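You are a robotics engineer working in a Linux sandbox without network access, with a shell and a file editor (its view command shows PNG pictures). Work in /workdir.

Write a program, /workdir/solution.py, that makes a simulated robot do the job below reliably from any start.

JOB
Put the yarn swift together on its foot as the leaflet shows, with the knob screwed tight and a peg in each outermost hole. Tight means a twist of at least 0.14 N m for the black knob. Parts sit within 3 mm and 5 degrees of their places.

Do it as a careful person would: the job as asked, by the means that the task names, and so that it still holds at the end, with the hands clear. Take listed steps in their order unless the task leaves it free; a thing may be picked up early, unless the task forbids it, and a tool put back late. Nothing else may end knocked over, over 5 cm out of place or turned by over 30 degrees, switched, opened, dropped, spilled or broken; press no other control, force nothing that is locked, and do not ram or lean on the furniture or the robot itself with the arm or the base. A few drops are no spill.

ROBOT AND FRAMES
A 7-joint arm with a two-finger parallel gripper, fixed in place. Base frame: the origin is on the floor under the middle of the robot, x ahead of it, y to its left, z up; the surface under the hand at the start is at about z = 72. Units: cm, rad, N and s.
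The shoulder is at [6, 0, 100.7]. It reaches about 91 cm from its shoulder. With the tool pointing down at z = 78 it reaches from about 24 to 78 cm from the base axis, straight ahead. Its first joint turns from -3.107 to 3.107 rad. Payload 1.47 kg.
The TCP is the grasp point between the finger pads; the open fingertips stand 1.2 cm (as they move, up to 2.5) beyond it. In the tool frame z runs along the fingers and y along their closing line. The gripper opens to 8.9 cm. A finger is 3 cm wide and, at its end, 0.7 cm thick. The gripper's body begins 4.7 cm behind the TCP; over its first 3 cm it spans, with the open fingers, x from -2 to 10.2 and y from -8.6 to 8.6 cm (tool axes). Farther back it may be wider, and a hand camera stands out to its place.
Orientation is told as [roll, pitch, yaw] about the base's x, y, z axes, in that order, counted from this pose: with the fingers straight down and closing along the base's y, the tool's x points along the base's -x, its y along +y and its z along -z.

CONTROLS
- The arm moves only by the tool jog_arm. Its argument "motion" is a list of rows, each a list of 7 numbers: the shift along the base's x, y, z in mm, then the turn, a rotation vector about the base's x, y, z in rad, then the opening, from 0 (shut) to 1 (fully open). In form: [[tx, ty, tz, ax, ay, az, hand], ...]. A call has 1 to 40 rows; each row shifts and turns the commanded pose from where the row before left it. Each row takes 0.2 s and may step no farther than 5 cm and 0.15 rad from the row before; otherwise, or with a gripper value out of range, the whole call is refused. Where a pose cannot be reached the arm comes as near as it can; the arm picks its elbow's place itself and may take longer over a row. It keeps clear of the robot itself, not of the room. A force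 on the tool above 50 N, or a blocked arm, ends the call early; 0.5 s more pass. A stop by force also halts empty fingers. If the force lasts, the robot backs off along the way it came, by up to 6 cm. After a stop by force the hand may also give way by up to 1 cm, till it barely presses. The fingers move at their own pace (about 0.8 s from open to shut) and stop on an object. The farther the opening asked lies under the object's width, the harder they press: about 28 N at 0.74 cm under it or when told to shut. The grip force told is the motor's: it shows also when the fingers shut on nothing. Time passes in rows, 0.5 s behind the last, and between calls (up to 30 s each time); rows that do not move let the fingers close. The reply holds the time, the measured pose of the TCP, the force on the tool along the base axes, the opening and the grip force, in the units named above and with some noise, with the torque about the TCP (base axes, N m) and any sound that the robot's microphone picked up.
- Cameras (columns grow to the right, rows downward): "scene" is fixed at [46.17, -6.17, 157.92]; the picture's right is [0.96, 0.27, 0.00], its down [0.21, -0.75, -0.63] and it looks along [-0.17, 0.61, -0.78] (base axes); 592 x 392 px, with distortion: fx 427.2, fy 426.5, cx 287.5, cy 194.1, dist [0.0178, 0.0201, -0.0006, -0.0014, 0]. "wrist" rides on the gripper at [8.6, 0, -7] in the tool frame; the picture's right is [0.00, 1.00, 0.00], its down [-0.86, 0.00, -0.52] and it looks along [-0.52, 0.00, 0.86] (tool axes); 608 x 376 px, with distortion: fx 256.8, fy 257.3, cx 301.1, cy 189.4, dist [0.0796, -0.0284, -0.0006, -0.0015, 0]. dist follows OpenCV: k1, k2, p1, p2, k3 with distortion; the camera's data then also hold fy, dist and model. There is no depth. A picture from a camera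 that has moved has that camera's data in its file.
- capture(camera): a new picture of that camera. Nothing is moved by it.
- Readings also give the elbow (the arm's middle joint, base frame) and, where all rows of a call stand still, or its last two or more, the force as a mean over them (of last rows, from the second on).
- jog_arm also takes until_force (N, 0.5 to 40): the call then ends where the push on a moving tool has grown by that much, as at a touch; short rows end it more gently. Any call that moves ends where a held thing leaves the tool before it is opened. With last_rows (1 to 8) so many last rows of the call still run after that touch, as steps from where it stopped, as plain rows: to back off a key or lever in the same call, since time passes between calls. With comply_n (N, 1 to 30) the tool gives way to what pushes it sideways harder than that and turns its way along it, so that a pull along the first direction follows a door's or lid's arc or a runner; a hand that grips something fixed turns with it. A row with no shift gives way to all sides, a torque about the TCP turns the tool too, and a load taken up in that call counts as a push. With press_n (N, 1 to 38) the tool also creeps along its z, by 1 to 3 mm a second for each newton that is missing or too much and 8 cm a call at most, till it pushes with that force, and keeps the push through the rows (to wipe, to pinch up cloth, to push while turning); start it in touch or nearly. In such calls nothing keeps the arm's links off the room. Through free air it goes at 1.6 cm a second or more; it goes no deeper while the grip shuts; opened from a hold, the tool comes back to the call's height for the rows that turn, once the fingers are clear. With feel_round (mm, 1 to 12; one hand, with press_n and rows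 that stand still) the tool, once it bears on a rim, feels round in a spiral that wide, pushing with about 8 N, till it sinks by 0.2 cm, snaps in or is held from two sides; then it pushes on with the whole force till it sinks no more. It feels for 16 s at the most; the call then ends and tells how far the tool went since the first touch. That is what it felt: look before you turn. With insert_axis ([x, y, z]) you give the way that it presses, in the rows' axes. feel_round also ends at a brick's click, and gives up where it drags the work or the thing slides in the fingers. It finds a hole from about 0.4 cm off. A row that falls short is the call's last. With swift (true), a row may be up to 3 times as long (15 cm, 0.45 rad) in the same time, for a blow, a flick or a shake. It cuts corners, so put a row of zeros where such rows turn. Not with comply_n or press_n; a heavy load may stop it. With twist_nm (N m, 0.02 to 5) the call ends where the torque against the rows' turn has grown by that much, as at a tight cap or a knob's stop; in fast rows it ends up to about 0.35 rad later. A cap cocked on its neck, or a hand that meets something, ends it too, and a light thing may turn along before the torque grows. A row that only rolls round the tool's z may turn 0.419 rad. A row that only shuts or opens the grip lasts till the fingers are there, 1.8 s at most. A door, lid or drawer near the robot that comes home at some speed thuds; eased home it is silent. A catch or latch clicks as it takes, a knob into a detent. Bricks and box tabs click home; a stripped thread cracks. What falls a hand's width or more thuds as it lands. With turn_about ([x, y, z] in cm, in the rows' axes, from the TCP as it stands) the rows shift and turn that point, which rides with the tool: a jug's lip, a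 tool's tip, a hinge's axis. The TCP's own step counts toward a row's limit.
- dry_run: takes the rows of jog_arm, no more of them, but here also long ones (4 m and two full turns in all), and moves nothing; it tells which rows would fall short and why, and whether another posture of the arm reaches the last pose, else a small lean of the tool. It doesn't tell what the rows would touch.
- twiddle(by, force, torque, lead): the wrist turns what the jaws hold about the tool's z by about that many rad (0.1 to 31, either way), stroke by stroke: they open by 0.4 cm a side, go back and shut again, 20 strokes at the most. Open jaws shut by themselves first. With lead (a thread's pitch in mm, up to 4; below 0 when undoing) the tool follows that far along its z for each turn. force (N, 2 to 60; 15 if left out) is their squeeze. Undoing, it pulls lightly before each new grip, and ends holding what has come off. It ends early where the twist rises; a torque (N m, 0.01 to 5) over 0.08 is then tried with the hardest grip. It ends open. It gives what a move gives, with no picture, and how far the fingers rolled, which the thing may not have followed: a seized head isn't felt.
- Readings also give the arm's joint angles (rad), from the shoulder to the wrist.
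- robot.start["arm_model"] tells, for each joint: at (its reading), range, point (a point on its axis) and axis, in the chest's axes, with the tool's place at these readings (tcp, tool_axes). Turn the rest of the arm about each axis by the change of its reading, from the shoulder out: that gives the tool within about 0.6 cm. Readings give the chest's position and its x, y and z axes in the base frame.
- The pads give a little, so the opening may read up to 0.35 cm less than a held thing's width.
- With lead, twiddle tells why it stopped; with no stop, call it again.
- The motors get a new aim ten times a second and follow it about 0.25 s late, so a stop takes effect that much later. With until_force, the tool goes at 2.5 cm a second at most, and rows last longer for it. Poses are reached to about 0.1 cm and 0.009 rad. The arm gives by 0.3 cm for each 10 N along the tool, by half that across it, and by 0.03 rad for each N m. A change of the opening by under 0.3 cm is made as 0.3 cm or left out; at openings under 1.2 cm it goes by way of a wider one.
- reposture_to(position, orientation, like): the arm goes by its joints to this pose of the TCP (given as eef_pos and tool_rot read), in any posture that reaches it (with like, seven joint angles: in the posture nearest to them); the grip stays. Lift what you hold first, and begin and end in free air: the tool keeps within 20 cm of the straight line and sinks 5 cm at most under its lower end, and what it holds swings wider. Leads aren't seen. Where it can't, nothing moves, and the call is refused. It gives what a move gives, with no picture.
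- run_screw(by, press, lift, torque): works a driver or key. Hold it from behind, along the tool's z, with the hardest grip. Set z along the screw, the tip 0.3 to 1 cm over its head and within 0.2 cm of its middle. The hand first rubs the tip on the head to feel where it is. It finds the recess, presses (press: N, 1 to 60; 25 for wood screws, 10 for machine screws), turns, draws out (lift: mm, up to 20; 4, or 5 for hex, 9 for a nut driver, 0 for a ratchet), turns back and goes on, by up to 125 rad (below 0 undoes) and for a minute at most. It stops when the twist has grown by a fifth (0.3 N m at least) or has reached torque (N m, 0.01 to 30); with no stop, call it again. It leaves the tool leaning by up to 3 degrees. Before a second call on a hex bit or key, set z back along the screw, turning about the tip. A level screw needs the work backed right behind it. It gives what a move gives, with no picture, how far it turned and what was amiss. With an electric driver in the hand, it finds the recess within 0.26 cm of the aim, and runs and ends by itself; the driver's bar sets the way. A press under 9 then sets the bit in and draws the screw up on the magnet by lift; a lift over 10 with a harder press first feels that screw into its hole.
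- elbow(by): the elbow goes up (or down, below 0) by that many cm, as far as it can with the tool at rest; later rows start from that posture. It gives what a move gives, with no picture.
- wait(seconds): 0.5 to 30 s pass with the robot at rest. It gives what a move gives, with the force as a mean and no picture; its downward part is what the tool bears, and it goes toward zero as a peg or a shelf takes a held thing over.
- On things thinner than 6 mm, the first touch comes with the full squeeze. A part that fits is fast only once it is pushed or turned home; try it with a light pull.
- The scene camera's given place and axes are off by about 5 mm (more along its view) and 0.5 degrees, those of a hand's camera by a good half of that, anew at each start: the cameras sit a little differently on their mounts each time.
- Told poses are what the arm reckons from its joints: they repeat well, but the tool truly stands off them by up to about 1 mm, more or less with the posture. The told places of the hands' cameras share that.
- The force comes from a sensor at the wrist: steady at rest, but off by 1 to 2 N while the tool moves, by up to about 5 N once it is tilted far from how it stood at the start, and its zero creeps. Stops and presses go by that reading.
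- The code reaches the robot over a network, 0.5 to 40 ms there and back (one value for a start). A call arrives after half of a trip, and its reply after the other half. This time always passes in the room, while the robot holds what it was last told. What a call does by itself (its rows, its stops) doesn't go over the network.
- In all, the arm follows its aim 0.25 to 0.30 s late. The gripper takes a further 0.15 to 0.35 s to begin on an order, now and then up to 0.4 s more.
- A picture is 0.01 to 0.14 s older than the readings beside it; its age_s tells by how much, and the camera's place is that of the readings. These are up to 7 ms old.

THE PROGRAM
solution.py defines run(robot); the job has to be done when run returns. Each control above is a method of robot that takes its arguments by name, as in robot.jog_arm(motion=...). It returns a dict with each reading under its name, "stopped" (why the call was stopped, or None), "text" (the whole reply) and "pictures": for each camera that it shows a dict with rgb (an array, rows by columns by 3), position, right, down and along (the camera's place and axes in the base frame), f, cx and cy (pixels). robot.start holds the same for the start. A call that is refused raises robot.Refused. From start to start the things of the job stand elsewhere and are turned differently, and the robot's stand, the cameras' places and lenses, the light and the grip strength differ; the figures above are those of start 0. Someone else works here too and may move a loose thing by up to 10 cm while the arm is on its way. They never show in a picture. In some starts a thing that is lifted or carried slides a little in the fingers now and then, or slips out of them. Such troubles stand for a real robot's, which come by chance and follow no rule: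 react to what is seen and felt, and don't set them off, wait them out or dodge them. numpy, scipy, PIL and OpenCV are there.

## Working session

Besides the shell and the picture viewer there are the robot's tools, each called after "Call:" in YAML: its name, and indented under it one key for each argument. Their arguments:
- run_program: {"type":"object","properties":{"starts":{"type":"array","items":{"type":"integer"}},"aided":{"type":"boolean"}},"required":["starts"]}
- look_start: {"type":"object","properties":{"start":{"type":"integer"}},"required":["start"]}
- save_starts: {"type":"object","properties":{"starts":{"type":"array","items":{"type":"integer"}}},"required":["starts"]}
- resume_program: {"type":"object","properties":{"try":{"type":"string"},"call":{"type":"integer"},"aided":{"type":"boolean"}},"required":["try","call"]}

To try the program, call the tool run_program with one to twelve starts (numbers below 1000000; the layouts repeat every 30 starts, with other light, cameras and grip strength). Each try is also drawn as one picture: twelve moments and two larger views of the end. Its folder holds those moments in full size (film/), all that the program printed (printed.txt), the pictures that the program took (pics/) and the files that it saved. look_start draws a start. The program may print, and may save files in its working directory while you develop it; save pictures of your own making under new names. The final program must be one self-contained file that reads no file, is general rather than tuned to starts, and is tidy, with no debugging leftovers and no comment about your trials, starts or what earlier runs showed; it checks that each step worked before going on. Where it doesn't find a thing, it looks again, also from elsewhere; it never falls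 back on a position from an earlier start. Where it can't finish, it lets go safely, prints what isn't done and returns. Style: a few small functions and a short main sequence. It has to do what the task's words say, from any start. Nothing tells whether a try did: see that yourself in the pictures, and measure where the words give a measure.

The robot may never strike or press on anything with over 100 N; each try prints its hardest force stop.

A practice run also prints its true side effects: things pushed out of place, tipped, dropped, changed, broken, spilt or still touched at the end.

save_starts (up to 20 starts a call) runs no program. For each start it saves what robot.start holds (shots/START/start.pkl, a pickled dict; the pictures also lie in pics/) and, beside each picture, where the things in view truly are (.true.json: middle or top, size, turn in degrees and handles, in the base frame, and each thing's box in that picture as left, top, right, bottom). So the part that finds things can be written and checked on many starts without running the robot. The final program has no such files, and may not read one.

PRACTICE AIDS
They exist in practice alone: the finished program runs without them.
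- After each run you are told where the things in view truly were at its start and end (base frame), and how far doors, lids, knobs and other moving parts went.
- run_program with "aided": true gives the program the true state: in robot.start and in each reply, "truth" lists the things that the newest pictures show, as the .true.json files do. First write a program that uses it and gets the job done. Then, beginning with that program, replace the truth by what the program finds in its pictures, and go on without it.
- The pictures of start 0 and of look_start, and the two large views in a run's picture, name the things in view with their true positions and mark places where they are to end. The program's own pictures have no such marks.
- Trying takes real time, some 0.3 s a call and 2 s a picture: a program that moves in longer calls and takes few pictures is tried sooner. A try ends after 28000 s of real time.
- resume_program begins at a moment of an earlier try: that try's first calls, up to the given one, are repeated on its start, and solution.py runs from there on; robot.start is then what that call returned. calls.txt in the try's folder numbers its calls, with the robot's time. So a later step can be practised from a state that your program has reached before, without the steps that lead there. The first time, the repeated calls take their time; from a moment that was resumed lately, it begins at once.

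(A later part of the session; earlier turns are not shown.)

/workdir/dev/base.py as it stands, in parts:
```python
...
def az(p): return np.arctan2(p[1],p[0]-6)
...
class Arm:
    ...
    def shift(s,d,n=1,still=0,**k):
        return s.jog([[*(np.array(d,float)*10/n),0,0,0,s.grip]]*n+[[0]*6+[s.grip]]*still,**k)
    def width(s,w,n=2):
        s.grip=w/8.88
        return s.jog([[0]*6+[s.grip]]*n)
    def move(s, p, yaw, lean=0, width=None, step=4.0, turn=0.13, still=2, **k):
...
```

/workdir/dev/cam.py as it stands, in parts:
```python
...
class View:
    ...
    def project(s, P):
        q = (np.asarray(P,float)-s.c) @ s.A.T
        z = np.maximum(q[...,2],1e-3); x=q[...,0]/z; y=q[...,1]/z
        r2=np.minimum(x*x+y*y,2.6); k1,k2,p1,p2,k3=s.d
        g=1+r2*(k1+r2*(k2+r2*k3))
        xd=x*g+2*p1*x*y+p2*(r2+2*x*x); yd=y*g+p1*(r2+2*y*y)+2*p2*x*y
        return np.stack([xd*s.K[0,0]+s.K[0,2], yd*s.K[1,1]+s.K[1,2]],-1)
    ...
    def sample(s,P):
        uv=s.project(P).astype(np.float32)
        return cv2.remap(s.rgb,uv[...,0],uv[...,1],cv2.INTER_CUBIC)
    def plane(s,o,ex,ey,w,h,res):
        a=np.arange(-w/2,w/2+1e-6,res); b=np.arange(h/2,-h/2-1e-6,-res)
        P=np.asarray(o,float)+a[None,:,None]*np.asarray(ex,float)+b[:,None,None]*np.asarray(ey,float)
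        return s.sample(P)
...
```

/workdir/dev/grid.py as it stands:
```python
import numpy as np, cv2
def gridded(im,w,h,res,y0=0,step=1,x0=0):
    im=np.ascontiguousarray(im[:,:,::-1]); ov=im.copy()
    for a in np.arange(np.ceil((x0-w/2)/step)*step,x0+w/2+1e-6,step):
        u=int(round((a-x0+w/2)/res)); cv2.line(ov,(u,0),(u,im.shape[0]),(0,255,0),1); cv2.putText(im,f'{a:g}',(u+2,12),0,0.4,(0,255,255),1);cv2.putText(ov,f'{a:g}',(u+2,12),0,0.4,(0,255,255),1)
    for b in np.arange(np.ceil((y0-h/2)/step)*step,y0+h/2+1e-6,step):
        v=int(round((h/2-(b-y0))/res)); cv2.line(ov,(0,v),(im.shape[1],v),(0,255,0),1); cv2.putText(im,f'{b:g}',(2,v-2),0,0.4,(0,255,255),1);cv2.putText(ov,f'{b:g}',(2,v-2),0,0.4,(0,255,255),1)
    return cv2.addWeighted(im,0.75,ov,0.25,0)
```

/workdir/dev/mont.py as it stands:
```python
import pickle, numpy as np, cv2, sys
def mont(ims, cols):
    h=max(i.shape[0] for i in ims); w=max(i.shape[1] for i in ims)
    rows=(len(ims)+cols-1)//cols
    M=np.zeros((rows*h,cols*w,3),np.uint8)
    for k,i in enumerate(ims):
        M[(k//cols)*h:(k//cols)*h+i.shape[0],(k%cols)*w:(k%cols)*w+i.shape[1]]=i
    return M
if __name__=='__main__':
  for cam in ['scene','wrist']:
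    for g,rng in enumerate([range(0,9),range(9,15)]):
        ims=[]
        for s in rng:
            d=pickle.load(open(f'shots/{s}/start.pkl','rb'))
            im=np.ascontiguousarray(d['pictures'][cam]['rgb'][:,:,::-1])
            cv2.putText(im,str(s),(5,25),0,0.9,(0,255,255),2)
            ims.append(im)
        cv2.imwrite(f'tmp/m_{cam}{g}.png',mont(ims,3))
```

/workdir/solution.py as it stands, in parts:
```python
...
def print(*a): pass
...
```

Call:
run_program:
  starts: [1,4,5,8,9,12,13]
  aided: true

```text
start 1: the program ran to its end; ended at 84 s after 55 calls; force stops 0; side effects: none; picture: runs/007_start1/film.png
truly, at the start (base frame, cm): brass washer middle [50.3, 30.5, 73.4], turned -45.0 degrees; dark swift arm middle [28.9, 68.6, 72.9], turned -46.0 degrees; pale swift arm middle [27.6, 78.0, 72.9], turned -47.0 degrees; swift peg middle [63.6, 41.1, 77.5], turned -45.0 degrees; swift peg middle [60.9, 43.8, 77.5], turned -45.0 degrees; swift peg middle [60.9, 38.4, 77.5], turned -45.0 degrees; swift peg middle [58.2, 41.1, 77.5], turned -45.0 degrees; black knob middle [45.2, 42.7, 73.0], turned 135.0 degrees
truly, at the end (base frame, cm): brass washer middle [50.3, 30.5, 73.4], turned -45.0 degrees; dark swift arm middle [28.9, 68.6, 72.9], turned -46.0 degrees; pale swift arm middle [27.6, 78.0, 72.9], turned -47.0 degrees; swift peg middle [63.6, 41.1, 77.5], turned -45.0 degrees; swift peg middle [60.9, 43.8, 77.5], turned -45.0 degrees; swift peg middle [60.9, 38.4, 77.5], turned -45.0 degrees; swift peg middle [58.2, 41.1, 77.5], turned -45.0 degrees; black knob middle [45.2, 42.7, 73.0], turned 135.0 degrees; peg board middle [53.4, 33.7, 73.0], turned -45.0 degrees; leaflet middle [64.4, 67.2, 85.3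], turned -45.0 degrees
truly, parts that move: light switch rocker turns from -7 (shut) to 7 (open) degrees: 7 at the start, 7 to 7 on the way, 7 at the end

start 4: the program ran to its end; ended at 83 s after 55 calls; force stops 0; side effects: none; picture: runs/007_start4/film.png
truly, at the start (base frame, cm): brass washer middle [42.9, 26.5, 73.4], turned -28.0 degrees; dark swift arm middle [27.5, 59.5, 72.9], turned -47.0 degrees; pale swift arm middle [21.4, 64.9, 72.9], turned -46.0 degrees; swift peg middle [52.4, 40.6, 77.5], turned -28.0 degrees; swift peg middle [49.1, 42.4, 77.5], turned -28.0 degrees; swift peg middle [50.7, 37.2, 77.5], turned -28.0 degrees; swift peg middle [47.3, 39.0, 77.5], turned -28.0 degrees; black knob middle [21.5, 33.9, 73.0], turned 177.0 degrees
truly, at the end (base frame, cm): brass washer middle [42.9, 26.5, 73.4], turned -28.0 degrees; dark swift arm middle [27.5, 59.5, 72.9], turned -47.0 degrees; pale swift arm middle [21.4, 64.9, 72.9], turned -46.0 degrees; swift peg middle [52.4, 40.6, 77.5], turned -28.0 degrees; swift peg middle [49.1, 42.4, 77.5], turned -28.0 degrees; swift peg middle [50.7, 37.2, 77.5], turned -28.0 degrees; swift peg middle [47.3, 39.0, 77.5], turned -28.0 degrees; black knob middle [21.5, 33.9, 73.0], turned 177.0 degrees; peg board middle [45.0, 30.5, 73.0], turned -28.0 degrees; leaflet middle [60.0, 56.5, 85.3], turned -42.0 degrees
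truly, parts that move: light switch rocker turns from -7 (shut) to 7 (open) degrees: 7 at the start, 7 to 7 on the way, 7 at the end

start 5: the program ran to its end; ended at 81 s after 55 calls; force stops 0; side effects: none; picture: runs/007_start5/film.png
truly, at the start (base frame, cm): brass washer middle [50.0, 30.3, 73.4], turned -52.0 degrees; dark swift arm middle [30.5, 63.8, 72.9], turned -48.0 degrees; pale swift arm middle [29.6, 73.3, 72.9], turned -46.0 degrees; swift peg middle [64.4, 39.3, 77.5], turned -52.0 degrees; swift peg middle [62.1, 42.3, 77.5], turned -52.0 degrees; swift peg middle [61.5, 36.9, 77.5], turned -52.0 degrees; swift peg middle [59.1, 39.9, 77.5], turned -52.0 degrees; black knob middle [29.7, 52.1, 73.0], turned -130.0 degrees
truly, at the end (base frame, cm): brass washer middle [50.0, 30.3, 73.4], turned -52.0 degrees; dark swift arm middle [30.5, 63.8, 72.9], turned -48.0 degrees; pale swift arm middle [29.6, 73.3, 72.9], turned -46.0 degrees; swift peg middle [64.4, 39.3, 77.5], turned -52.0 degrees; swift peg middle [62.1, 42.3, 77.5], turned -52.0 degrees; swift peg middle [61.5, 36.9, 77.5], turned -52.0 degrees; swift peg middle [59.1, 39.9, 77.5], turned -52.0 degrees; black knob middle [29.7, 52.1, 73.0], turned -130.0 degrees; peg board middle [53.5, 33.1, 73.0], turned -52.0 degrees; leaflet middle [67.8, 63.5, 85.3], turned -45.0 degrees
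truly, parts that move: light switch rocker turns from -7 (shut) to 7 (open) degrees: 7 at the start, 7 to 7 on the way, 7 at the end

start 8: the program ran to its end; ended at 83 s after 55 calls; force stops 0; side effects: none; picture: runs/007_start8/film.png
truly, at the start (base frame, cm): brass washer middle [50.9, 26.5, 73.4], turned -47.0 degrees; dark swift arm middle [32.3, 43.2, 72.9], turned -156.0 degrees; pale swift arm middle [22.2, 63.7, 72.9], turned -44.0 degrees; swift peg middle [64.5, 36.7, 77.5], turned -47.0 degrees; swift peg middle [61.9, 39.5, 77.5], turned -47.0 degrees; swift peg middle [61.7, 34.1, 77.5], turned -47.0 degrees; swift peg middle [59.1, 36.9, 77.5], turned -47.0 degrees; black knob middle [46.3, 18.4, 73.4], turned -5.0 degrees
truly, at the end (base frame, cm): brass washer middle [50.9, 26.5, 73.4], turned -47.0 degrees; dark swift arm middle [32.3, 43.2, 72.9], turned -156.0 degrees; pale swift arm middle [22.2, 63.7, 72.9], turned -44.0 degrees; swift peg middle [64.5, 36.7, 77.5], turned -47.0 degrees; swift peg middle [61.9, 39.5, 77.5], turned -47.0 degrees; swift peg middle [61.7, 34.1, 77.5], turned -47.0 degrees; swift peg middle [59.1, 36.9, 77.5], turned -47.0 degrees; black knob middle [46.3, 18.4, 73.4], turned -5.0 degrees; peg board middle [54.2, 29.6, 73.0], turned -47.0 degrees; leaflet middle [62.4, 59.7, 85.3], turned -48.0 degrees

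start 9: the program ran to its end; ended at 82 s after 55 calls; force stops 0; side effects: none; picture: runs/007_start9/film.png
truly, at the start (base frame, cm): brass washer middle [37.9, 22.7, 73.4], turned -52.0 degrees; dark swift arm middle [17.9, 56.6, 72.9], turned -46.0 degrees; pale swift arm middle [21.8, 71.6, 72.9], turned 125.0 degrees; swift peg middle [52.4, 31.6, 77.5], turned -52.0 degrees; swift peg middle [50.1, 34.6, 77.5], turned -52.0 degrees; swift peg middle [49.4, 29.3, 77.5], turned -52.0 degrees; swift peg middle [47.1, 32.3, 77.5], turned -52.0 degrees; black knob middle [35.2, 50.1, 73.0], turned 72.0 degrees; peg board middle [41.5, 25.5, 73.0], turned -52.0 degrees; leaflet middle [53.2, 57.3, 85.3], turned -46.0 degrees
truly, at the end (base frame, cm): brass washer middle [37.9, 22.7, 73.4], turned -52.0 degrees; dark swift arm middle [17.9, 56.6, 72.9], turned -46.0 degrees; pale swift arm middle [21.8, 71.6, 72.9], turned 125.0 degrees; swift peg middle [52.4, 31.6, 77.5], turned -52.0 degrees; swift peg middle [50.1, 34.6, 77.5], turned -52.0 degrees; swift peg middle [49.4, 29.3, 77.5], turned -52.0 degrees; swift peg middle [47.1, 32.3, 77.5], turned -52.0 degrees; black knob middle [35.2, 50.1, 73.0], turned 72.0 degrees; peg board middle [41.5, 25.5, 73.0], turned -52.0 degrees; leaflet middle [53.2, 57.3, 85.3], turned -46.0 degrees

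start 12: the program ran to its end; ended at 83 s after 55 calls; force stops 0; side effects: none; picture: runs/007_start12/film.png
truly, at the start (base frame, cm): brass washer middle [44.4, 31.4, 73.4], turned -56.0 degrees; dark swift arm middle [27.9, 68.3, 72.9], turned -46.0 degrees; pale swift arm middle [29.6, 80.0, 72.9], turned 130.0 degrees; swift peg middle [59.5, 39.2, 77.5], turned -56.0 degrees; swift peg middle [57.4, 42.3, 77.5], turned -56.0 degrees; swift peg middle [56.4, 37.1, 77.5], turned -56.0 degrees; swift peg middle [54.2, 40.2, 77.5], turned -56.0 degrees; black knob middle [49.0, 34.4, 73.4], turned 39.0 degrees
truly, at the end (base frame, cm): brass washer middle [44.4, 31.4, 73.4], turned -56.0 degrees; dark swift arm middle [27.9, 68.3, 72.9], turned -46.0 degrees; pale swift arm middle [29.6, 80.0, 72.9], turned 130.0 degrees; swift peg middle [59.5, 39.2, 77.5], turned -56.0 degrees; swift peg middle [57.4, 42.3, 77.5], turned -56.0 degrees; swift peg middle [56.4, 37.1, 77.5], turned -56.0 degrees; swift peg middle [54.2, 40.2, 77.5], turned -56.0 degrees; black knob middle [49.0, 34.4, 73.4], turned 39.0 degrees; peg board middle [48.1, 33.9, 73.0], turned -56.0 degrees; leaflet middle [59.5, 60.6, 85.3], turned -46.0 degrees
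truly, parts that move: light switch rocker turns from -7 (shut) to 7 (open) degrees: 7 at the start, 7 to 7 on the way, 7 at the end

start 13: the program ran to its end; ended at 81 s after 55 calls; force stops 0; side effects: none; picture: runs/007_start13/film.png
truly, at the start (base frame, cm): brass washer middle [42.1, 16.8, 73.4], turned -39.0 degrees; dark swift arm middle [24.7, 46.8, 72.9], turned -46.0 degrees; pale swift arm middle [23.4, 57.6, 72.9], turned 148.0 degrees; swift peg middle [54.3, 28.7, 77.5], turned -39.0 degrees; swift peg middle [51.3, 31.1, 77.5], turned -39.0 degrees; swift peg middle [51.9, 25.7, 77.5], turned -39.0 degrees; swift peg middle [48.9, 28.1, 77.5], turned -39.0 degrees; black knob middle [37.3, 45.7, 73.0], turned -128.0 degrees
truly, at the end (base frame, cm): brass washer middle [42.1, 16.8, 73.4], turned -39.0 degrees; dark swift arm middle [24.7, 46.8, 72.9], turned -46.0 degrees; pale swift arm middle [23.4, 57.6, 72.9], turned 148.0 degrees; swift peg middle [54.3, 28.7, 77.5], turned -39.0 degrees; swift peg middle [51.3, 31.1, 77.5], turned -39.0 degrees; swift peg middle [51.9, 25.7, 77.5], turned -39.0 degrees; swift peg middle [48.9, 28.1, 77.5], turned -39.0 degrees; black knob middle [37.3, 45.7, 73.0], turned -128.0 degrees; peg board middle [45.0, 20.3, 73.0], turned -39.0 degrees; leaflet middle [61.0, 47.7, 85.3], turned -46.0 degrees
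```

```bash
cd /workdir; mkdir -p data; for d in runs/006_* runs/007_*; do s=${d##*start}; cp $d/expl.pkl data/e$s.pkl; done; python3 - <<'E'
import sys; sys.path.insert(0,'dev')
from mont import *
P,T=pickle.load(open('data/e12.pkl','rb'))
ims=[]
for n,r,_ in P[1:]:
    im=cv2.resize(np.ascontiguousarray(r['pictures']['wrist']['rgb'][::-1,::-1,::-1]),None,fx=.75,fy=.75,interpolation=cv2.INTER_AREA); cv2.putText(im,n,(5,270),0,0.6,(0,255,255),1); ims.append(im)
cv2.imwrite('tmp/a.png',mont(ims[:16],4))
E
```

```text
(no output)
```

View /workdir/tmp/a.png

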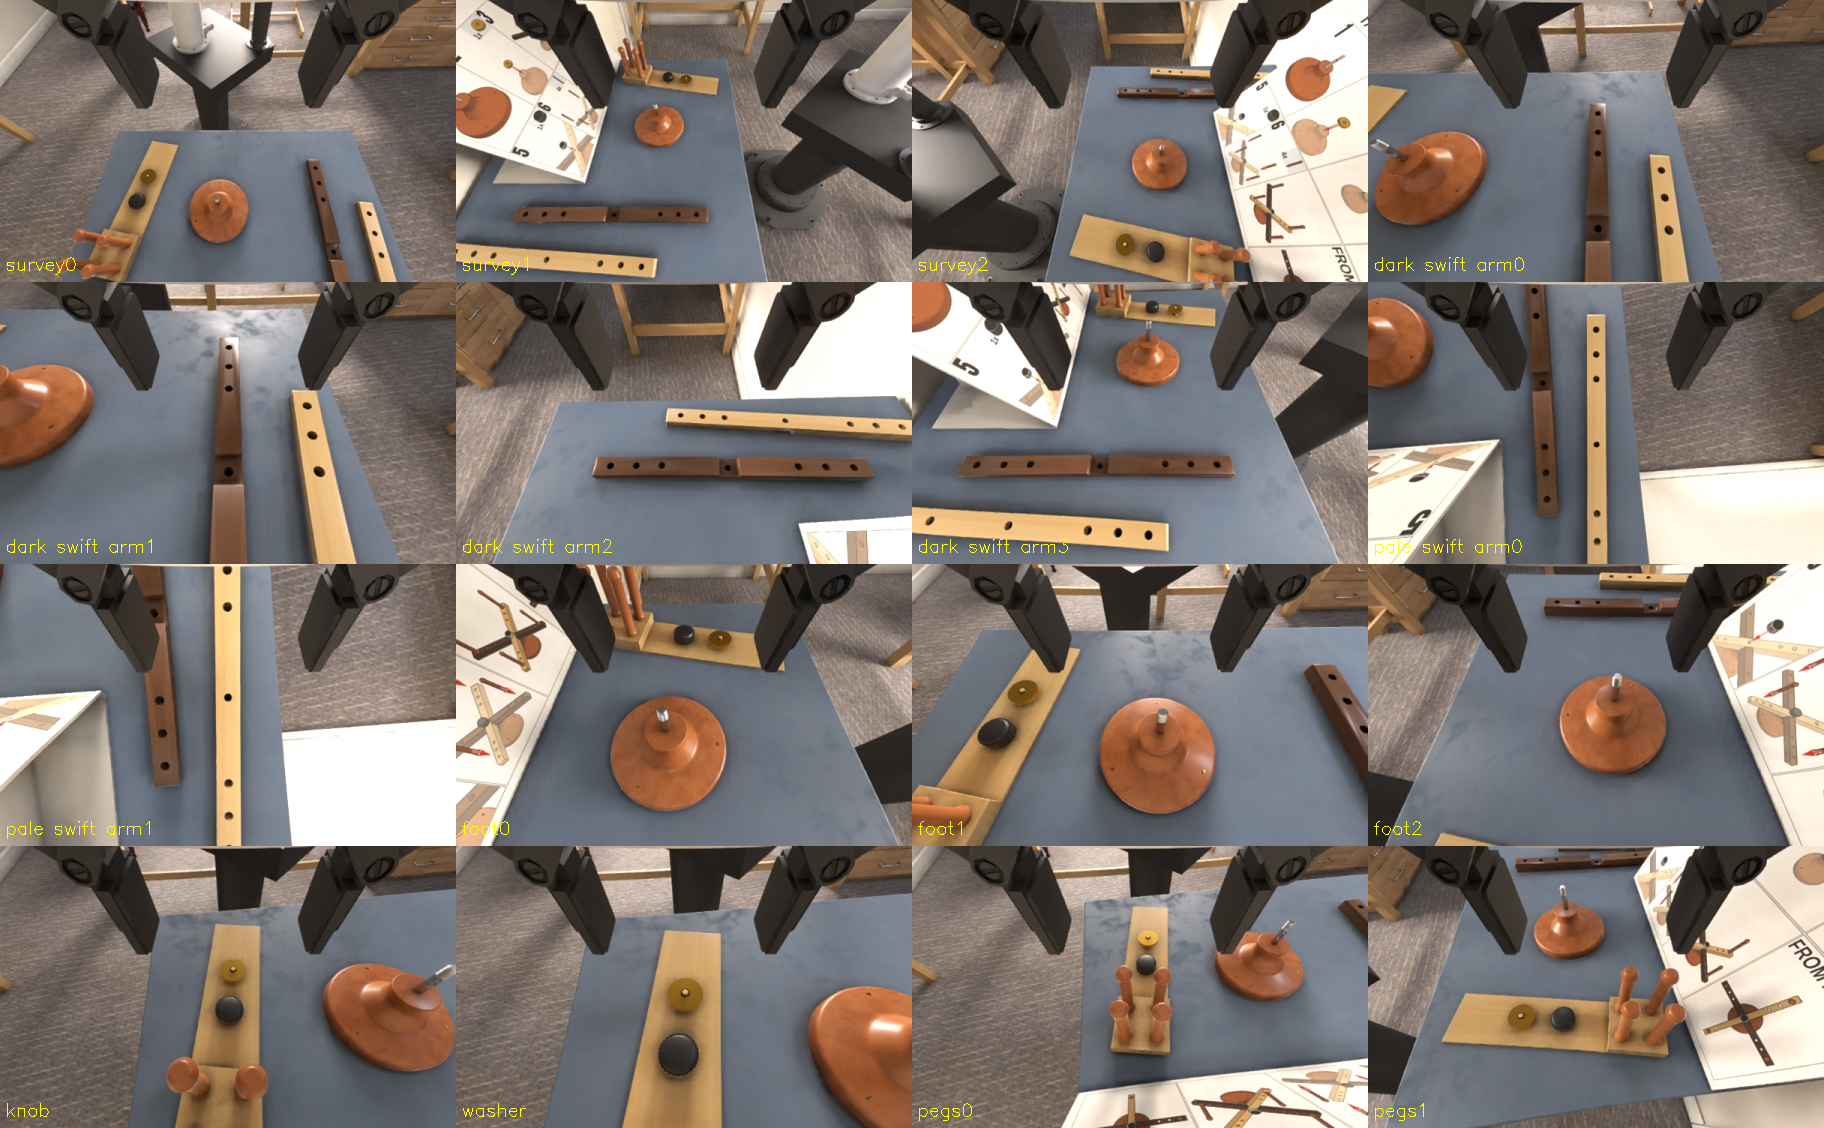

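```bash
cd /workdir; cat > dev/ba.py <<'E'
import sys; sys.path.insert(0,'dev')
from mont import *; from cam import *; from base import *
from scipy.optimize import least_squares
from scipy.ndimage import map_coordinates, gaussian_filter1d
def u(y): return np.array([np.cos(y),np.sin(y),0])
def hole(v,p,search=1.3):
    res=0.05; w=2*(search+0.8)
    uv=v.project(p)
    if not(12<uv[0]<596 and 12<uv[1]<364): return None
    g=np.log(v.plane(p,[1,0,0],[0,1,0],w,w,res)[...,0].astype(np.float32)+12)
    a=np.arange(-16,17)*res; r=np.hypot(*np.meshgrid(a,a))
    T=np.clip((r-0.45)/0.1,-1,1).astype(np.float32)
    m=cv2.matchTemplate(g,T,cv2.TM_CCOEFF_NORMED,mask=(r<0.8).astype(np.float32))
    m=np.nan_to_num(m,posinf=0,neginf=0)
    i,j=np.unravel_index(m.argmax(),m.shape)
    if m[i,j]<0.8: return None
    c=p+np.array([j*res-search,search-i*res,0])
    for it in range(3):
        th=np.arange(36)*np.pi/18; n=np.c_[np.cos(th),np.sin(th),0*th]; t=np.arange(0.15,0.8,0.01)
        pr=v.sample(c+n[:,None]*t[None,:,None])[...,0].astype(float)
        d=gaussian_filter1d(pr,4,axis=1,order=1); k=d.argmax(1)
        wgt=np.clip(d-0.5*d.max(1,keepdims=True),0,None); rr=(wgt*t).sum(1)/(wgt.sum(1)+1e-9)
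        A=np.c_[n[:,:2],np.ones(36)]; x=np.linalg.lstsq(A,rr,rcond=None)[0]; c=c+[x[0],x[1],0]
    rms=np.std(rr-A@x)
    return (v.project(c),x[2],rms) if rms<0.05 else None
def corrected(r,last,x):
    v=View(r['pictures']['wrist']); v.c=v.c+x[:3]@v.A; v.A=Rot.from_rotvec(x[3:6]).as_matrix()@v.A
    return v
S=[-16.5,-13,-9.5,0,9.5,13,16.5]
def solve(s,free=False,verbose=False):
    P,T=pickle.load(open(f'data/e{s}.pkl','rb'))
    arms=[list(T[n].values())[-1] for n in['dark swift arm','pale swift arm']]
    x=np.r_[np.zeros(6),np.ravel([[*t['centre'][:2],np.radians(t['yaw']+90)] for t in arms]),9.5,13,16.5,72.9,0,0,0,0]
    x0=x.copy()
    def pt(x,a,k):
        d=np.sign(k)*x[11+abs(k)] if k else 0
        p=np.r_[x[6+3*a:8+3*a],73.8]+d*u(x[8+3*a])
        if a==0 and k==0:p[2]=x[15]
        return p
    for rep in range(2):
        obs=[]
        for i,(n,r,last) in enumerate(P):
            v=corrected(r,last,x)
            for a in range(2):
                for k in range(-3,4):
                    p=pt(x,a,k)
                    if np.linalg.norm(p-v.c)>50 or (v.c[2]-73.8)/np.linalg.norm(p-v.c)<0.6: continue
                    h=hole(v,p,1.3 if rep==0 else 0.3)
                    if h: obs.append((i,a,k,*h))
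        def f(x):
            V={i:corrected(P[i][1],P[i][2],x) for i in set(o[0] for o in obs)}
            for v in V.values():
                v.K[0,0]*=1+x[16]; v.K[1,1]*=1+x[16]; v.K[0,2]+=x[17]; v.K[1,2]+=x[18]; v.d[0]+=x[19]
            return np.r_[np.ravel([V[o[0]].project(pt(x,o[1],o[2]))-o[3] for o in obs]),(x[12:]-x0[12:])*np.r_[[0.01]*4 if free>0 else [1e3]*4,[0.01]*4 if free>1 else [1e4]*4]]
        sol=least_squares(f,x,loss='soft_l1',f_scale=0.3); x=sol.x
    e=sol.fun[:-8].reshape(-1,2)
    if verbose:
        print(s,len(obs),'rms %.2f'%np.sqrt((e**2).mean()),'t',x[:3].round(2),'r',np.degrees(x[3:6]).round(2),'arms',(x[6:12]-x0[6:12]).round(2),x[12:].round(3),'rad',np.median([o[4] for o in obs if o[2]]).round(3),np.median([o[4] for o in obs if not o[2]]).round(3))
    return x,obs,e,P,T
if __name__=='__main__':
    np.set_printoptions(suppress=True,linewidth=220)
    for s in [0,1,3,4,5,8,9,12,13,14]:
        for fr in (1,2): solve(s,fr,True)
E
time python3 dev/ba.py
```

```text
0 76 rms 0.19 t [0.18 0.02 0.21] r [-0.12 -0.03  0.2 ] arms [ 0.    0.07 -0.   -0.03  0.08  0.  ] [ 9.211 12.702 16.204 72.882  0.    -0.    -0.    -0.   ] rad 0.43 0.396
0 76 rms 0.13 t [0.15 0.01 0.24] r [-0.2   0.06  0.2 ] arms [ 0.01  0.08 -0.   -0.02  0.09  0.  ] [ 9.212 12.704 16.204 72.887 -0.001 -0.771 -0.494  0.   ] rad 0.429 0.396
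1 87 rms 0.16 t [ 0.09 -0.17 -0.25] r [ 0.12 -0.39  0.12] arms [-0.05  0.04 -0.01 -0.02  0.09  0.  ] [ 9.203 12.702 16.199 72.9    0.    -0.    -0.    -0.   ] rad 0.415 0.386
1 87 rms 0.14 t [ 0.06 -0.18 -0.26] r [ 0.01 -0.36  0.12] arms [-0.05  0.04 -0.01 -0.02  0.1   0.  ] [ 9.206 12.705 16.205 72.903  0.    -0.391 -0.619  0.   ] rad 0.414 0.386
3 78 rms 0.15 t [-0.01 -0.12  0.16] r [0.32 0.25 0.24] arms [ 0.03 -0.01  0.01 -0.01 -0.01  0.01] [ 9.205 12.702 16.201 72.875 -0.    -0.    -0.    -0.   ] rad 0.448 0.415
3 78 rms 0.12 t [-0.04 -0.14  0.21] r [0.31 0.31 0.25] arms [ 0.03 -0.01  0.01 -0.01 -0.01  0.01] [ 9.203 12.698 16.196 72.884 -0.002 -0.665 -0.206 -0.   ] rad 0.447 0.414
4 85 rms 0.19 t [-0.13 -0.    0.12] r [ 0.18 -0.19 -0.37] arms [-0.17 -0.07  0.   -0.21 -0.07 -0.01] [ 9.188 12.684 16.184 72.897 -0.    -0.    -0.    -0.   ] rad 0.415 0.392
4 84 rms 0.16 t [-0.16 -0.03  0.16] r [ 0.06 -0.11 -0.36] arms [-0.17 -0.07  0.   -0.21 -0.07 -0.01] [ 9.187 12.683 16.186 72.88  -0.001 -0.663 -0.755 -0.002] rad 0.413 0.391
5 90 rms 0.12 t [ 0.16  0.08 -0.1 ] r [ 0.13 -0.01  0.24] arms [ 0.1   0.08  0.01  0.02  0.05 -0.01] [ 9.203 12.7   16.206 72.886  0.    -0.    -0.     0.   ] rad 0.401 0.369
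5 90 rms 0.11 t [ 0.14  0.08 -0.12] r [0.1  0.02 0.24] arms [ 0.1   0.08  0.01  0.02  0.05 -0.01] [ 9.201 12.697 16.202 72.885  0.001 -0.294 -0.082  0.   ] rad 0.401 0.369
8 87 rms 0.18 t [-0.07 -0.04  0.39] r [-0.   -0.02  0.17] arms [-0.01 -0.03 -0.   -0.06 -0.09  0.  ] [ 9.193 12.694 16.196 72.901 -0.    -0.     0.    -0.   ] rad 0.455 0.42
8 87 rms 0.16 t [-0.09 -0.05  0.39] r [-0.03  0.03  0.18] arms [-0.01 -0.02 -0.   -0.06 -0.08  0.  ] [ 9.196 12.697 16.201 72.896  0.    -0.536 -0.125 -0.001] rad 0.455 0.42
9 75 rms 0.10 t [-0.05  0.09 -0.62] r [ 0.19  0.19 -0.04] arms [ 0.01  0.05 -0.01  0.01 -0.    0.01] [ 9.201 12.699 16.198 72.881  0.    -0.    -0.    -0.   ] rad 0.439 0.411
9 75 rms 0.10 t [-0.06  0.09 -0.63] r [ 0.17  0.2  -0.04] arms [ 0.01  0.05 -0.01  0.01 -0.    0.01] [ 9.2   12.698 16.197 72.884  0.001 -0.053 -0.097 -0.001] rad 0.44 0.411
12 74 rms 0.15 t [-0.07  0.14 -0.57] r [ 0.14 -0.09 -0.21] arms [-0.06 -0.11 -0.    0.04 -0.11  0.  ] [ 9.193 12.692 16.198 72.876  0.    -0.    -0.    -0.   ] rad 0.444 0.407
12 74 rms 0.14 t [-0.08  0.14 -0.64] r [ 0.09 -0.06 -0.21] arms [-0.06 -0.11 -0.    0.04 -0.1   0.  ] [ 9.194 12.694 16.2   72.871  0.003 -0.274 -0.194 -0.001] rad 0.445 0.408
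13 91 rms 0.15 t [ 0.18  0.23 -0.29] r [-0.12  0.    0.27] arms [-0.02 -0.01  0.01  0.01 -0.11 -0.  ] [ 9.191 12.69  16.189 72.894 -0.    -0.     0.    -0.   ] rad 0.452 0.421
13 91 rms 0.13 t [ 0.16  0.24 -0.28] r [-0.08  0.04  0.29] arms [-0.02 -0.01  0.01  0.01 -0.11 -0.  ] [ 9.187 12.683 16.183 72.899  0.    -0.437  0.308 -0.001] rad 0.452 0.421
14 77 rms 0.12 t [-0.04  0.15  0.44] r [ 0.24 -0.1  -0.2 ] arms [ 0.05  0.01 -0.    0.09 -0.05 -0.  ] [ 9.196 12.693 16.191 72.895  0.    -0.     0.     0.   ] rad 0.443 0.418
14 77 rms 0.11 t [-0.05  0.16  0.43] r [ 0.27 -0.06 -0.19] arms [ 0.05  0.01 -0.    0.09 -0.06 -0.  ] [ 9.19  12.686 16.183 72.899  0.001 -0.325  0.279 -0.   ] rad 0.444 0.418
real	0m23.015s
user	0m22.999s
sys	0m0.144s
```

```bash
cd /workdir; sed -i 's/9.5,13,16.5,72.9/9.2,12.7,16.2,72.9/' dev/ba.py; cat > dev/foot.py <<'E'
from ba import *
from grid import *
np.set_printoptions(suppress=True,linewidth=220)
C={}
for s in [0,1,3,4,5,8,9,12,13,14]:
    x,obs,e,P,T=solve(s); C[s]=x
pickle.dump(C,open('data/cal.pkl','wb'))
E
python3 dev/foot.py; cat > dev/foot2.py <<'E'
from ba import *
from grid import *
np.set_printoptions(suppress=True,linewidth=220)
C=pickle.load(open('data/cal.pkl','rb'))
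def outline(v,c,prof,n):
    best=None
    prof=np.array(prof); k=(v.c[2]-72)/(v.c[2]-prof[:,1])
    cen=v.c[:2]+k[:,None]*(c[:2]-v.c[:2]); h=n[:,:2]@cen.T+k*prof[:,0]; i=h.argmax(1)
    return np.c_[c[:2]+prof[i,0:1]*n[:,:2],prof[i,1]]
data={};Fs={}
th=np.arange(72)*np.pi/36; n=np.c_[np.cos(th),np.sin(th),0*th]
prof=[(6.5,72),(6.5,73.2),(6.1,73.7)]
for s in C:
    P,T=pickle.load(open(f'data/e{s}.pkl','rb'))
    V=[(corrected(r,l,C[s]),l) for nme,r,l in P if nme.startswith('foot')]
    c=np.array(V[0][1]['eef_pos']); data[s]=[]
    for it in range(3):
      A=[];b=[];data[s]=[]
      for v,_ in V:
        p=outline(v,c,prof,n); t=np.arange(-1.5,1.5,0.02)/(1+it)
        pr=v.sample(p[:,None]+n[:,None]*t[None,:,None]).astype(float); f=(pr[...,0]-pr[...,2])/(pr[...,0]+pr[...,2]+20)
        d=-gaussian_filter1d(f,3,axis=1,order=1); w=np.clip(d-0.5*d.max(1,keepdims=True),0,None); rr=(w*t).sum(1)/(w.sum(1)+1e-9)
        ok=(f[:,-1]<0.05)&(f[:,0]>0.2)
        A.append(np.c_[n[:,:2],np.ones(72)][ok]);b.append(rr[ok]); data[s].append((v,(p+n*rr[:,None])[ok],n[ok]))
      x=least_squares(lambda x:np.vstack(A)@x-np.hstack(b),np.zeros(3),loss='soft_l1',f_scale=.03).x; c[:2]+=x[:2]
    Fs[s]=c[:2].copy(); print(s,c[:2].round(2),x.round(3),[np.linalg.lstsq(a_,b_,rcond=None)[0].round(2) for a_,b_ in zip(A,b)])
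pickle.dump(Fs,open('data/foot.pkl','wb'))
def res(x):
    pf=[(x[0],72),(x[1],x[2]),(x[3],x[4])]; out=[]
    for s in data:
        for v,p,nn in data[s]:
            m=outline(v,np.r_[Fs[s],0],pf,nn); q=v.c+(p-v.c)*((m[:,2]-v.c[2])/(p[:,2]-v.c[2]))[:,None]
            out.append(((q-m)*nn).sum(1))
    return np.hstack(out)
sol=least_squares(res,[6.5,6.5,73.2,6.1,73.7],loss='soft_l1',f_scale=.03); print(sol.x,np.median(abs(sol.fun)))
ims=[]
for s in [9,12,0]:
    P,T=pickle.load(open(f'data/e{s}.pkl','rb'))
    for nme,r,l in P:
        if nme in('foot0','foot1','foot2'):
            v=corrected(r,l,C[s]); o=np.r_[Fs[s],78.5]; d=o-v.c; d[2]=0; d/=np.linalg.norm(d); ex=np.array([d[1],-d[0],0])
            ims.append(gridded(v.plane(o,ex,[0,0,1],4,8,0.02),4,8,0.02,78.5))
cv2.imwrite('tmp/a.png',mont(ims,9))
E
python3 dev/foot2.py
```

```text
0 [30.77 47.74] [ 0.     0.    -0.307] [array([ 0.03, -0.01, -0.3 ]), array([-0.01, -0.01, -0.31]), array([-0.02,  0.02, -0.31])]
1 [41.34 51.26] [-0.001 -0.003 -0.295] [array([-0.01, -0.01, -0.28]), array([ 0.01, -0.01, -0.3 ]), array([-0.  ,  0.02, -0.3 ])]
3 [48.45 37.13] [-0.004 -0.008 -0.298] [array([ 0.01,  0.01, -0.3 ]), array([-0.02, -0.03, -0.29]), array([-0.  , -0.  , -0.31])]
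4 [37.69 40.65] [-0.007 -0.009 -0.288] [array([ 0.01, -0.02, -0.29]), array([-0.04, -0.03, -0.28]), array([ 0.  ,  0.01, -0.29])]
5 [44.99 47.76] [-0.002 -0.004 -0.285] [array([ 0.02, -0.  , -0.28]), array([-0.03, -0.02, -0.28]), array([-0.  , -0.  , -0.29])]
8 [41.34 44.11] [-0.003 -0.005 -0.303] [array([ 0.01, -0.  , -0.3 ]), array([-0.03, -0.04, -0.3 ]), array([-0.02,  0.02, -0.31])]
9 [30.73 40.64] [-0.    -0.005 -0.296] [array([ 0.04,  0.01, -0.3 ]), array([-0.01, -0.04, -0.29]), array([-0.05,  0.03, -0.3 ])]
12 [37.78 47.66] [-0.006 -0.011 -0.295] [array([-0.  , -0.01, -0.3 ]), array([ 0.01, -0.02, -0.29]), array([-0.03, -0.  , -0.29])]
13 [37.8  33.54] [-0.007 -0.008 -0.314] [array([ 0.02, -0.01, -0.31]), array([-0.03, -0.02, -0.31]), array([-0.02,  0.  , -0.32])]
14 [48.45 37.09] [-0.001 -0.005 -0.292] [array([ 0.02, -0.01, -0.3 ]), array([-0.01, -0.03, -0.29]), array([-0.01,  0.02, -0.29])]
[ 4.25765473 -0.48323575 71.07597218  6.23861016 73.14547145] 0.023285312750410823
```

View /workdir/tmp/a.png

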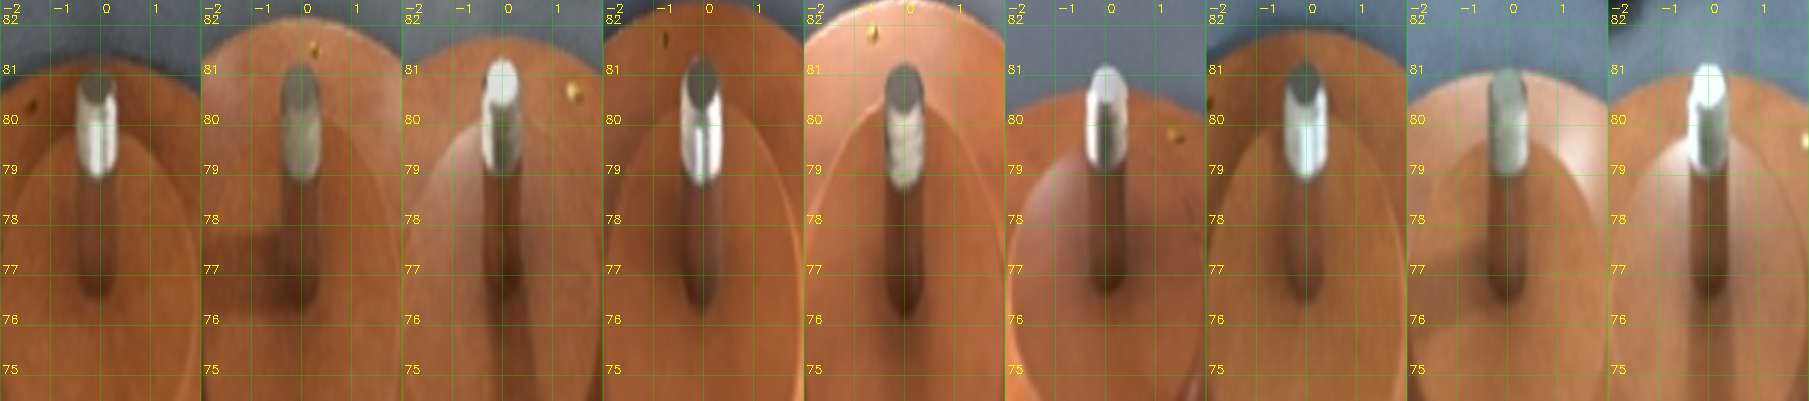

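```bash
cd /workdir; cat > dev/exp.py <<'E'
def u(y): return np.array([np.cos(y),np.sin(y),0])
Z=np.array([0,0,1.0])
class X(Arm):
    def __init__(s,r):
        Arm.__init__(s,r); s.P=[]; s.T={}; s.note(r.start)
    def note(s,r):
        seen={}
        for t in r.get('truth',[]): seen.setdefault(t['name'],[]).append(t)
        s.T.update(seen)
    def snap(s,name,show=None):
        r=s.r.capture(camera='wrist'); s.P.append((name,r,s.last)); s.note(r); pickle.dump(s.P,open('expl.pkl','wb'))
        if show: print('   truth',[(t['centre'],t['yaw'],t['tilt'],t['foot_top_z']) for t in r['truth'] if show in t['name']])
    def say(s,n):
        r=s.last; known=('clock','eef_pos','tool_rot','contact_force','wrist_torque','gripper_width','finger_force','joint','elbow','chest')
        print(n,r['clock'],r['eef_pos'],r['tool_rot'],'F',r['contact_force'],'T',r['wrist_torque'],'w',r['gripper_width'],r['finger_force'],r['stopped'] or '',[l for l in r['text'].split('\n') if not l.startswith(known)] or '')
    def go(s,p,yaw,lean=0,zs=88,width=None):
        if s.p[2]<zs-1: s.move([s.p[0],s.p[1],zs],s.last['tool_rot'][2],s.last['tool_rot'][1],still=0)
        s.move([p[0],p[1],max(zs,p[2])],yaw,lean,width=width)
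        s.move(p,yaw,lean)
    def fine(s,p,yaw,lean=0):
        for i in range(2): s.move(p,yaw,lean,still=3)
E
cat dev/base.py dev/cam.py dev/exp.py > solution.py; cat >> solution.py <<'E'
def run(robot):
    a=X(robot); F=np.array([30.73,40.64,0])
    b=np.radians(45)
    a.go([24,33,76],b-np.pi,width=3.4,zs=95); a.shift([0,0,-3],10,until_force=3); a.say('table'); a.last=robot.wait(seconds=0.5); a.say('table')
    W=np.array([37.9,22.7,0]); y=az(W)-np.pi
    a.go(W+80*Z,y,width=4.6); a.snap('w0'); a.fine(W+75.55*Z,y); a.width(0,3); a.say('grip washer'); a.snap('w1','washer')
    a.shift([0,0,2],3,2); a.say('lift'); a.snap('w2','washer')
    a.go(F+83.6*Z,y); a.fine(F+83.6*Z,y); a.snap('w3','washer'); a.say('over')
    a.shift([0,0,-5],25,until_force=4); a.say('down'); a.snap('w4','washer'); a.last=robot.wait(seconds=0.5); a.say('w')
    a.width(4.6,3); a.shift([0,0,6],3,2); a.snap('w5','washer')
    D=np.array([17.9,56.6,0]); yd=np.radians(44); off=2.0
    G=D-off*u(yd); a.go(G+80*Z,yd-np.pi,width=4.2); a.fine(G+74.75*Z,yd-np.pi); a.width(0,3); a.say('grip dark'); a.snap('d1','dark')
    a.shift([0,0,3],3,2); a.say('lift'); a.snap('d2','dark')
    yn=np.radians(20); G=F-off*u(yn); a.go(G+84*Z,yn-np.pi,zs=87); a.fine(G+84*Z,yn-np.pi); a.snap('d3','dark'); a.say('over')
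    a.shift([0,0,-5],25,until_force=4); a.say('down'); a.snap('d4','dark')
E
```

```text
(no output)
```

Call:
run_program:
  starts: [9]
  aided: true

```text
start 9: the program ran to its end; ended at 59 s after 43 calls; force stops 0; side effects: sw lower is still touched; picture: runs/008_start9/film.png
truly, at the start (base frame, cm): brass washer middle [37.9, 22.7, 73.4], turned -52.0 degrees; dark swift arm middle [17.9, 56.6, 72.9], turned -46.0 degrees; pale swift arm middle [21.8, 71.6, 72.9], turned 125.0 degrees; swift peg middle [52.4, 31.6, 77.5], turned -52.0 degrees; swift peg middle [50.1, 34.6, 77.5], turned -52.0 degrees; swift peg middle [49.4, 29.3, 77.5], turned -52.0 degrees; swift peg middle [47.1, 32.3, 77.5], turned -52.0 degrees; black knob middle [35.2, 50.1, 73.0], turned 72.0 degrees; peg board middle [41.5, 25.5, 73.0], turned -52.0 degrees; leaflet middle [53.2, 57.3, 85.3], turned -46.0 degrees
truly, at the end (base frame, cm): brass washer middle [30.8, 40.6, 77.5], turned -52.0 degrees; dark swift arm middle [30.8, 40.6, 78.6], turned -70.0 degrees; pale swift arm middle [21.8, 71.6, 72.9], turned 125.0 degrees; swift peg middle [49.4, 29.3, 77.5], turned -52.0 degrees; black knob middle [35.2, 50.1, 73.0], turned 72.0 degrees; peg board middle [41.5, 25.5, 73.0], turned -52.0 degrees; leaflet middle [53.2, 57.3, 85.3], turned -46.0 degrees
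as the tool got"]
table 9.7 [24.02, 32.97, 74.46] [-0.003, 0.003, -2.356] F [-0.1, 0.3, 0.4] T [-0.05, -0.02, 0.01] w 3.44 0.1  ['mean force: [0.05, 0.25, 0.42]']
grip washer 19.1 [37.9, 22.68, 75.58] [0.005, 0.002, -2.525] F [0.3, 0.3, 0.7] T [0.0, -0.01, 0.0] w 3.39 28.1  ['mean force: [0.11, 0.17, 0.37]']
   truth [([37.9, 22.7, 73.5], -52.0, 0, [73.2, 73.7])]
lift 20.6 [37.93, 22.74, 77.55] [0.005, 0.002, -2.525] F [-0.1, 0.1, -0.5] T [0.0, 0.0, 0.0] w 3.39 27.7  ['mean force: [-0.14, 0.11, -0.37]']
   truth [([38.0, 22.7, 75.4], -52.0, 0, [75.1, 75.7])]
   truth [([30.8, 40.7, 81.4], -52.0, 0, [81.2, 81.7])]
over 28.0 [30.79, 40.66, 83.52] [0.0, -0.002, -2.525] F [-0.3, 0.2, -0.2] T [-0.02, -0.03, 0.01] w 3.39 28.0  ['mean force: [-0.23, 0.12, -0.22]']
down 33.0 [30.81, 40.66, 79.67] [0.0, -0.002, -2.525] F [0.1, 0.0, 0.6] T [-0.01, 0.04, 0.0] w 3.39 27.9 stopped in row 22: the force on the tool changed by as much as was asked; the commanded pose now lies on the row's line, as far along as the tool got ["stopped in row 22: the force on the tool changed by as much as was asked; the commanded pose now lies on the row's line, as far along as the tool got"]
   truth [([30.8, 40.6, 77.5], -52.0, 0, [77.3, 77.8])]
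w 34.0 [30.81, 40.66, 79.67] [0.0, -0.002, -2.525] F [-0.1, -0.2, 0.2] T [0.0, 0.02, 0.0] w 3.39 27.8  ['mean force: [-0.1, -0.1, 0.24]']
   truth [([30.8, 40.6, 77.5], -52.0, 0, [77.2, 77.7])]
grip dark 45.9 [16.49, 55.22, 74.73] [-0.002, 0.0, -2.367] F [0.3, 0.3, 0.0] T [-0.05, 0.04, -0.03] w 2.59 28.0  ['mean force: [0.02, 0.04, 0.15]']
   truth [([17.9, 56.6, 72.9], -46.0, 0, [72.0, 73.8])]
lift 47.5 [16.55, 55.16, 77.73] [-0.002, 0.0, -2.367] F [-0.1, 0.0, -1.1] T [-0.01, -0.01, 0.0] w 2.59 27.9  ['mean force: [-0.16, 0.0, -1.03]']
   truth [([18.0, 56.6, 75.9], -46.0, 0, [75.0, 76.8])]
   truth [([30.8, 40.6, 82.2], -70.0, 0, [81.3, 83.2])]
over 54.5 [28.86, 39.89, 84.04] [0.004, 0.004, -2.798] F [0.0, 0.3, -1.0] T [-0.04, 0.04, 0.0] w 2.59 27.2  ['mean force: [0.0, 0.29, -1.11]']
down 59.1 [28.84, 39.98, 80.41] [0.004, 0.004, -2.798] F [-0.4, -0.1, 0.4] T [-0.02, -0.02, 0.0] w 2.59 28.2 stopped in row 21: the force on the tool changed by as much as was asked; the commanded pose now lies on the row's line, as far along as the tool got ["stopped in row 21: the force on the tool changed by as much as was asked; the commanded pose now lies on the row's line, as far along as the tool got"]
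   truth [([30.8, 40.6, 78.6], -70.0, 0, [77.6, 79.6])]
```

```bash
cd /workdir; cat > dev/show.py <<'E'
import sys; sys.path.insert(0,'dev')
from mont import *
P=pickle.load(open(sys.argv[1]+'/expl.pkl','rb')); names=sys.argv[2:]
ims=[]
for n,r,_ in P:
    if names and n not in names: continue
    im=np.ascontiguousarray(r['pictures']['wrist']['rgb'][::-1,::-1,::-1]); cv2.putText(im,n,(5,366),0,0.6,(0,255,255),1); ims.append(im)
cv2.imwrite('tmp/a.png',mont(ims,3))
E
python3 dev/show.py runs/008_start9 w1 w3 w5 d1 d3 d4
sed -i "s/r\['stopped'\] or '',/(r['stopped'] or '')[:200].replace(\"; the commanded pose now lies on the row's line, as far along as the tool got\",''),/; s/'joint','elbow','chest')/'joint','elbow','chest','stopped','mean')/" dev/exp.py
cat dev/base.py dev/cam.py dev/exp.py > solution.py; cat >> solution.py <<'E'
def run(robot):
    a=X(robot); F=np.array([30.73,40.64,0])
    a.width(4.2,3); a.shift([0,0,6],3,2); a.snap('d5','dark')
    D=np.array([21.8,71.6,0]); yd=np.radians(35); off=3.8; L=0.25
    zt=72.3+2.49*np.cos(L)+1.0*np.sin(L)
    G=D-(off+0.6)*u(yd); a.go(G+80*Z,yd-np.pi,L,width=4.2); a.fine(G+zt*Z,yd-np.pi,L); a.say('at'); a.width(0,3); a.say('grip pale'); a.snap('p1','pale')
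    a.shift([0,0,3],3,2); a.say('lift'); a.snap('p2','pale')
    yn=np.radians(-70); G=F-(off+0.6)*u(yn); a.move(np.r_[a.p[:2],88],yd-np.pi,L); a.move(np.r_[25,45,88],yd-np.pi,L); yn=np.radians(110); G=F-(off+0.6)*u(yn); a.go(G+(zt+9.5)*Z,yn-np.pi,L,zs=88); a.fine(G+(zt+9.5)*Z,yn-np.pi,L); a.snap('p3','pale'); a.say('over')
    a.shift([0,0,-5],25,until_force=4); a.say('down'); a.snap('p4','arm')
E
```

```text
(no output)
```

Call:
resume_program:
  try: "runs/008_start9"
  call: 43
  aided: true

```text
start 9: the program ran to its end; ended at 88 s after 21 calls; force stops 0; side effects: sw upper is still touched; picture: runs/009_start9/film.png
truly, at the start (base frame, cm): brass washer middle [37.9, 22.7, 73.4], turned -52.0 degrees; dark swift arm middle [17.9, 56.6, 72.9], turned -46.0 degrees; pale swift arm middle [21.8, 71.6, 72.9], turned 125.0 degrees; swift peg middle [52.4, 31.6, 77.5], turned -52.0 degrees; swift peg middle [50.1, 34.6, 77.5], turned -52.0 degrees; swift peg middle [49.4, 29.3, 77.5], turned -52.0 degrees; swift peg middle [47.1, 32.3, 77.5], turned -52.0 degrees; black knob middle [35.2, 50.1, 73.0], turned 72.0 degrees; peg board middle [41.5, 25.5, 73.0], turned -52.0 degrees; leaflet middle [53.2, 57.3, 85.3], turned -46.0 degrees
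truly, at the end (base frame, cm): dark swift arm middle [30.7, 40.6, 78.6], turned -80.0 degrees; pale swift arm middle [30.8, 40.7, 80.4], turned -160.0 degrees; swift peg middle [52.4, 31.6, 77.5], turned -52.0 degrees; swift peg middle [50.1, 34.6, 77.5], turned -52.0 degrees; swift peg middle [49.4, 29.3, 77.5], turned -52.0 degrees; swift peg middle [47.1, 32.3, 77.5], turned -52.0 degrees; black knob middle [35.2, 50.1, 73.0], turned 72.0 degrees; peg board middle [41.5, 25.5, 73.0], turned -52.0 degrees; leaflet middle [60.8, 45.4, 85.3], turned -32.0 degrees
   truth [([30.8, 40.6, 78.6], -70.0, 0, [77.7, 79.5])]
at 70.1 [18.15, 69.13, 74.97] [0.0, 0.249, -2.524] F [-0.2, -0.2, -0.3] T [0.05, -0.03, 0.01] w 4.16 0.1  
grip pale 71.9 [18.16, 69.13, 74.97] [0.0, 0.249, -2.524] F [0.0, -0.3, -0.3] T [0.11, -0.08, 0.0] w 2.59 27.8  
   truth [([21.8, 71.7, 72.9], 125.0, 0, [72.0, 73.8])]
lift 73.5 [18.16, 69.04, 77.98] [0.0, 0.248, -2.522] F [-0.2, -0.3, -1.2] T [0.02, 0.02, 0.01] w 2.59 28.6  
   truth [([21.7, 71.6, 75.9], 125.0, 0, [75.0, 76.8])]
   truth [([30.7, 40.6, 82.4], -160.0, 0, [81.5, 83.3])]
over 84.6 [32.16, 36.5, 84.46] [0.005, 0.25, -1.225] F [0.1, -0.2, -1.1] T [-0.01, 0.0, 0.01] w 2.59 27.0  
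down 87.7 [32.21, 36.61, 82.48] [0.005, 0.253, -1.225] F [0.1, -0.3, 0.3] T [0.06, 0.04, 0.01] w 2.59 28.4 stopped in row 13: the force on the tool changed by as much as was asked 
   truth [([30.7, 40.6, 78.6], -80.0, 0, [77.7, 79.5]), ([30.8, 40.7, 80.4], -160.0, 0, [79.5, 81.3])]
```

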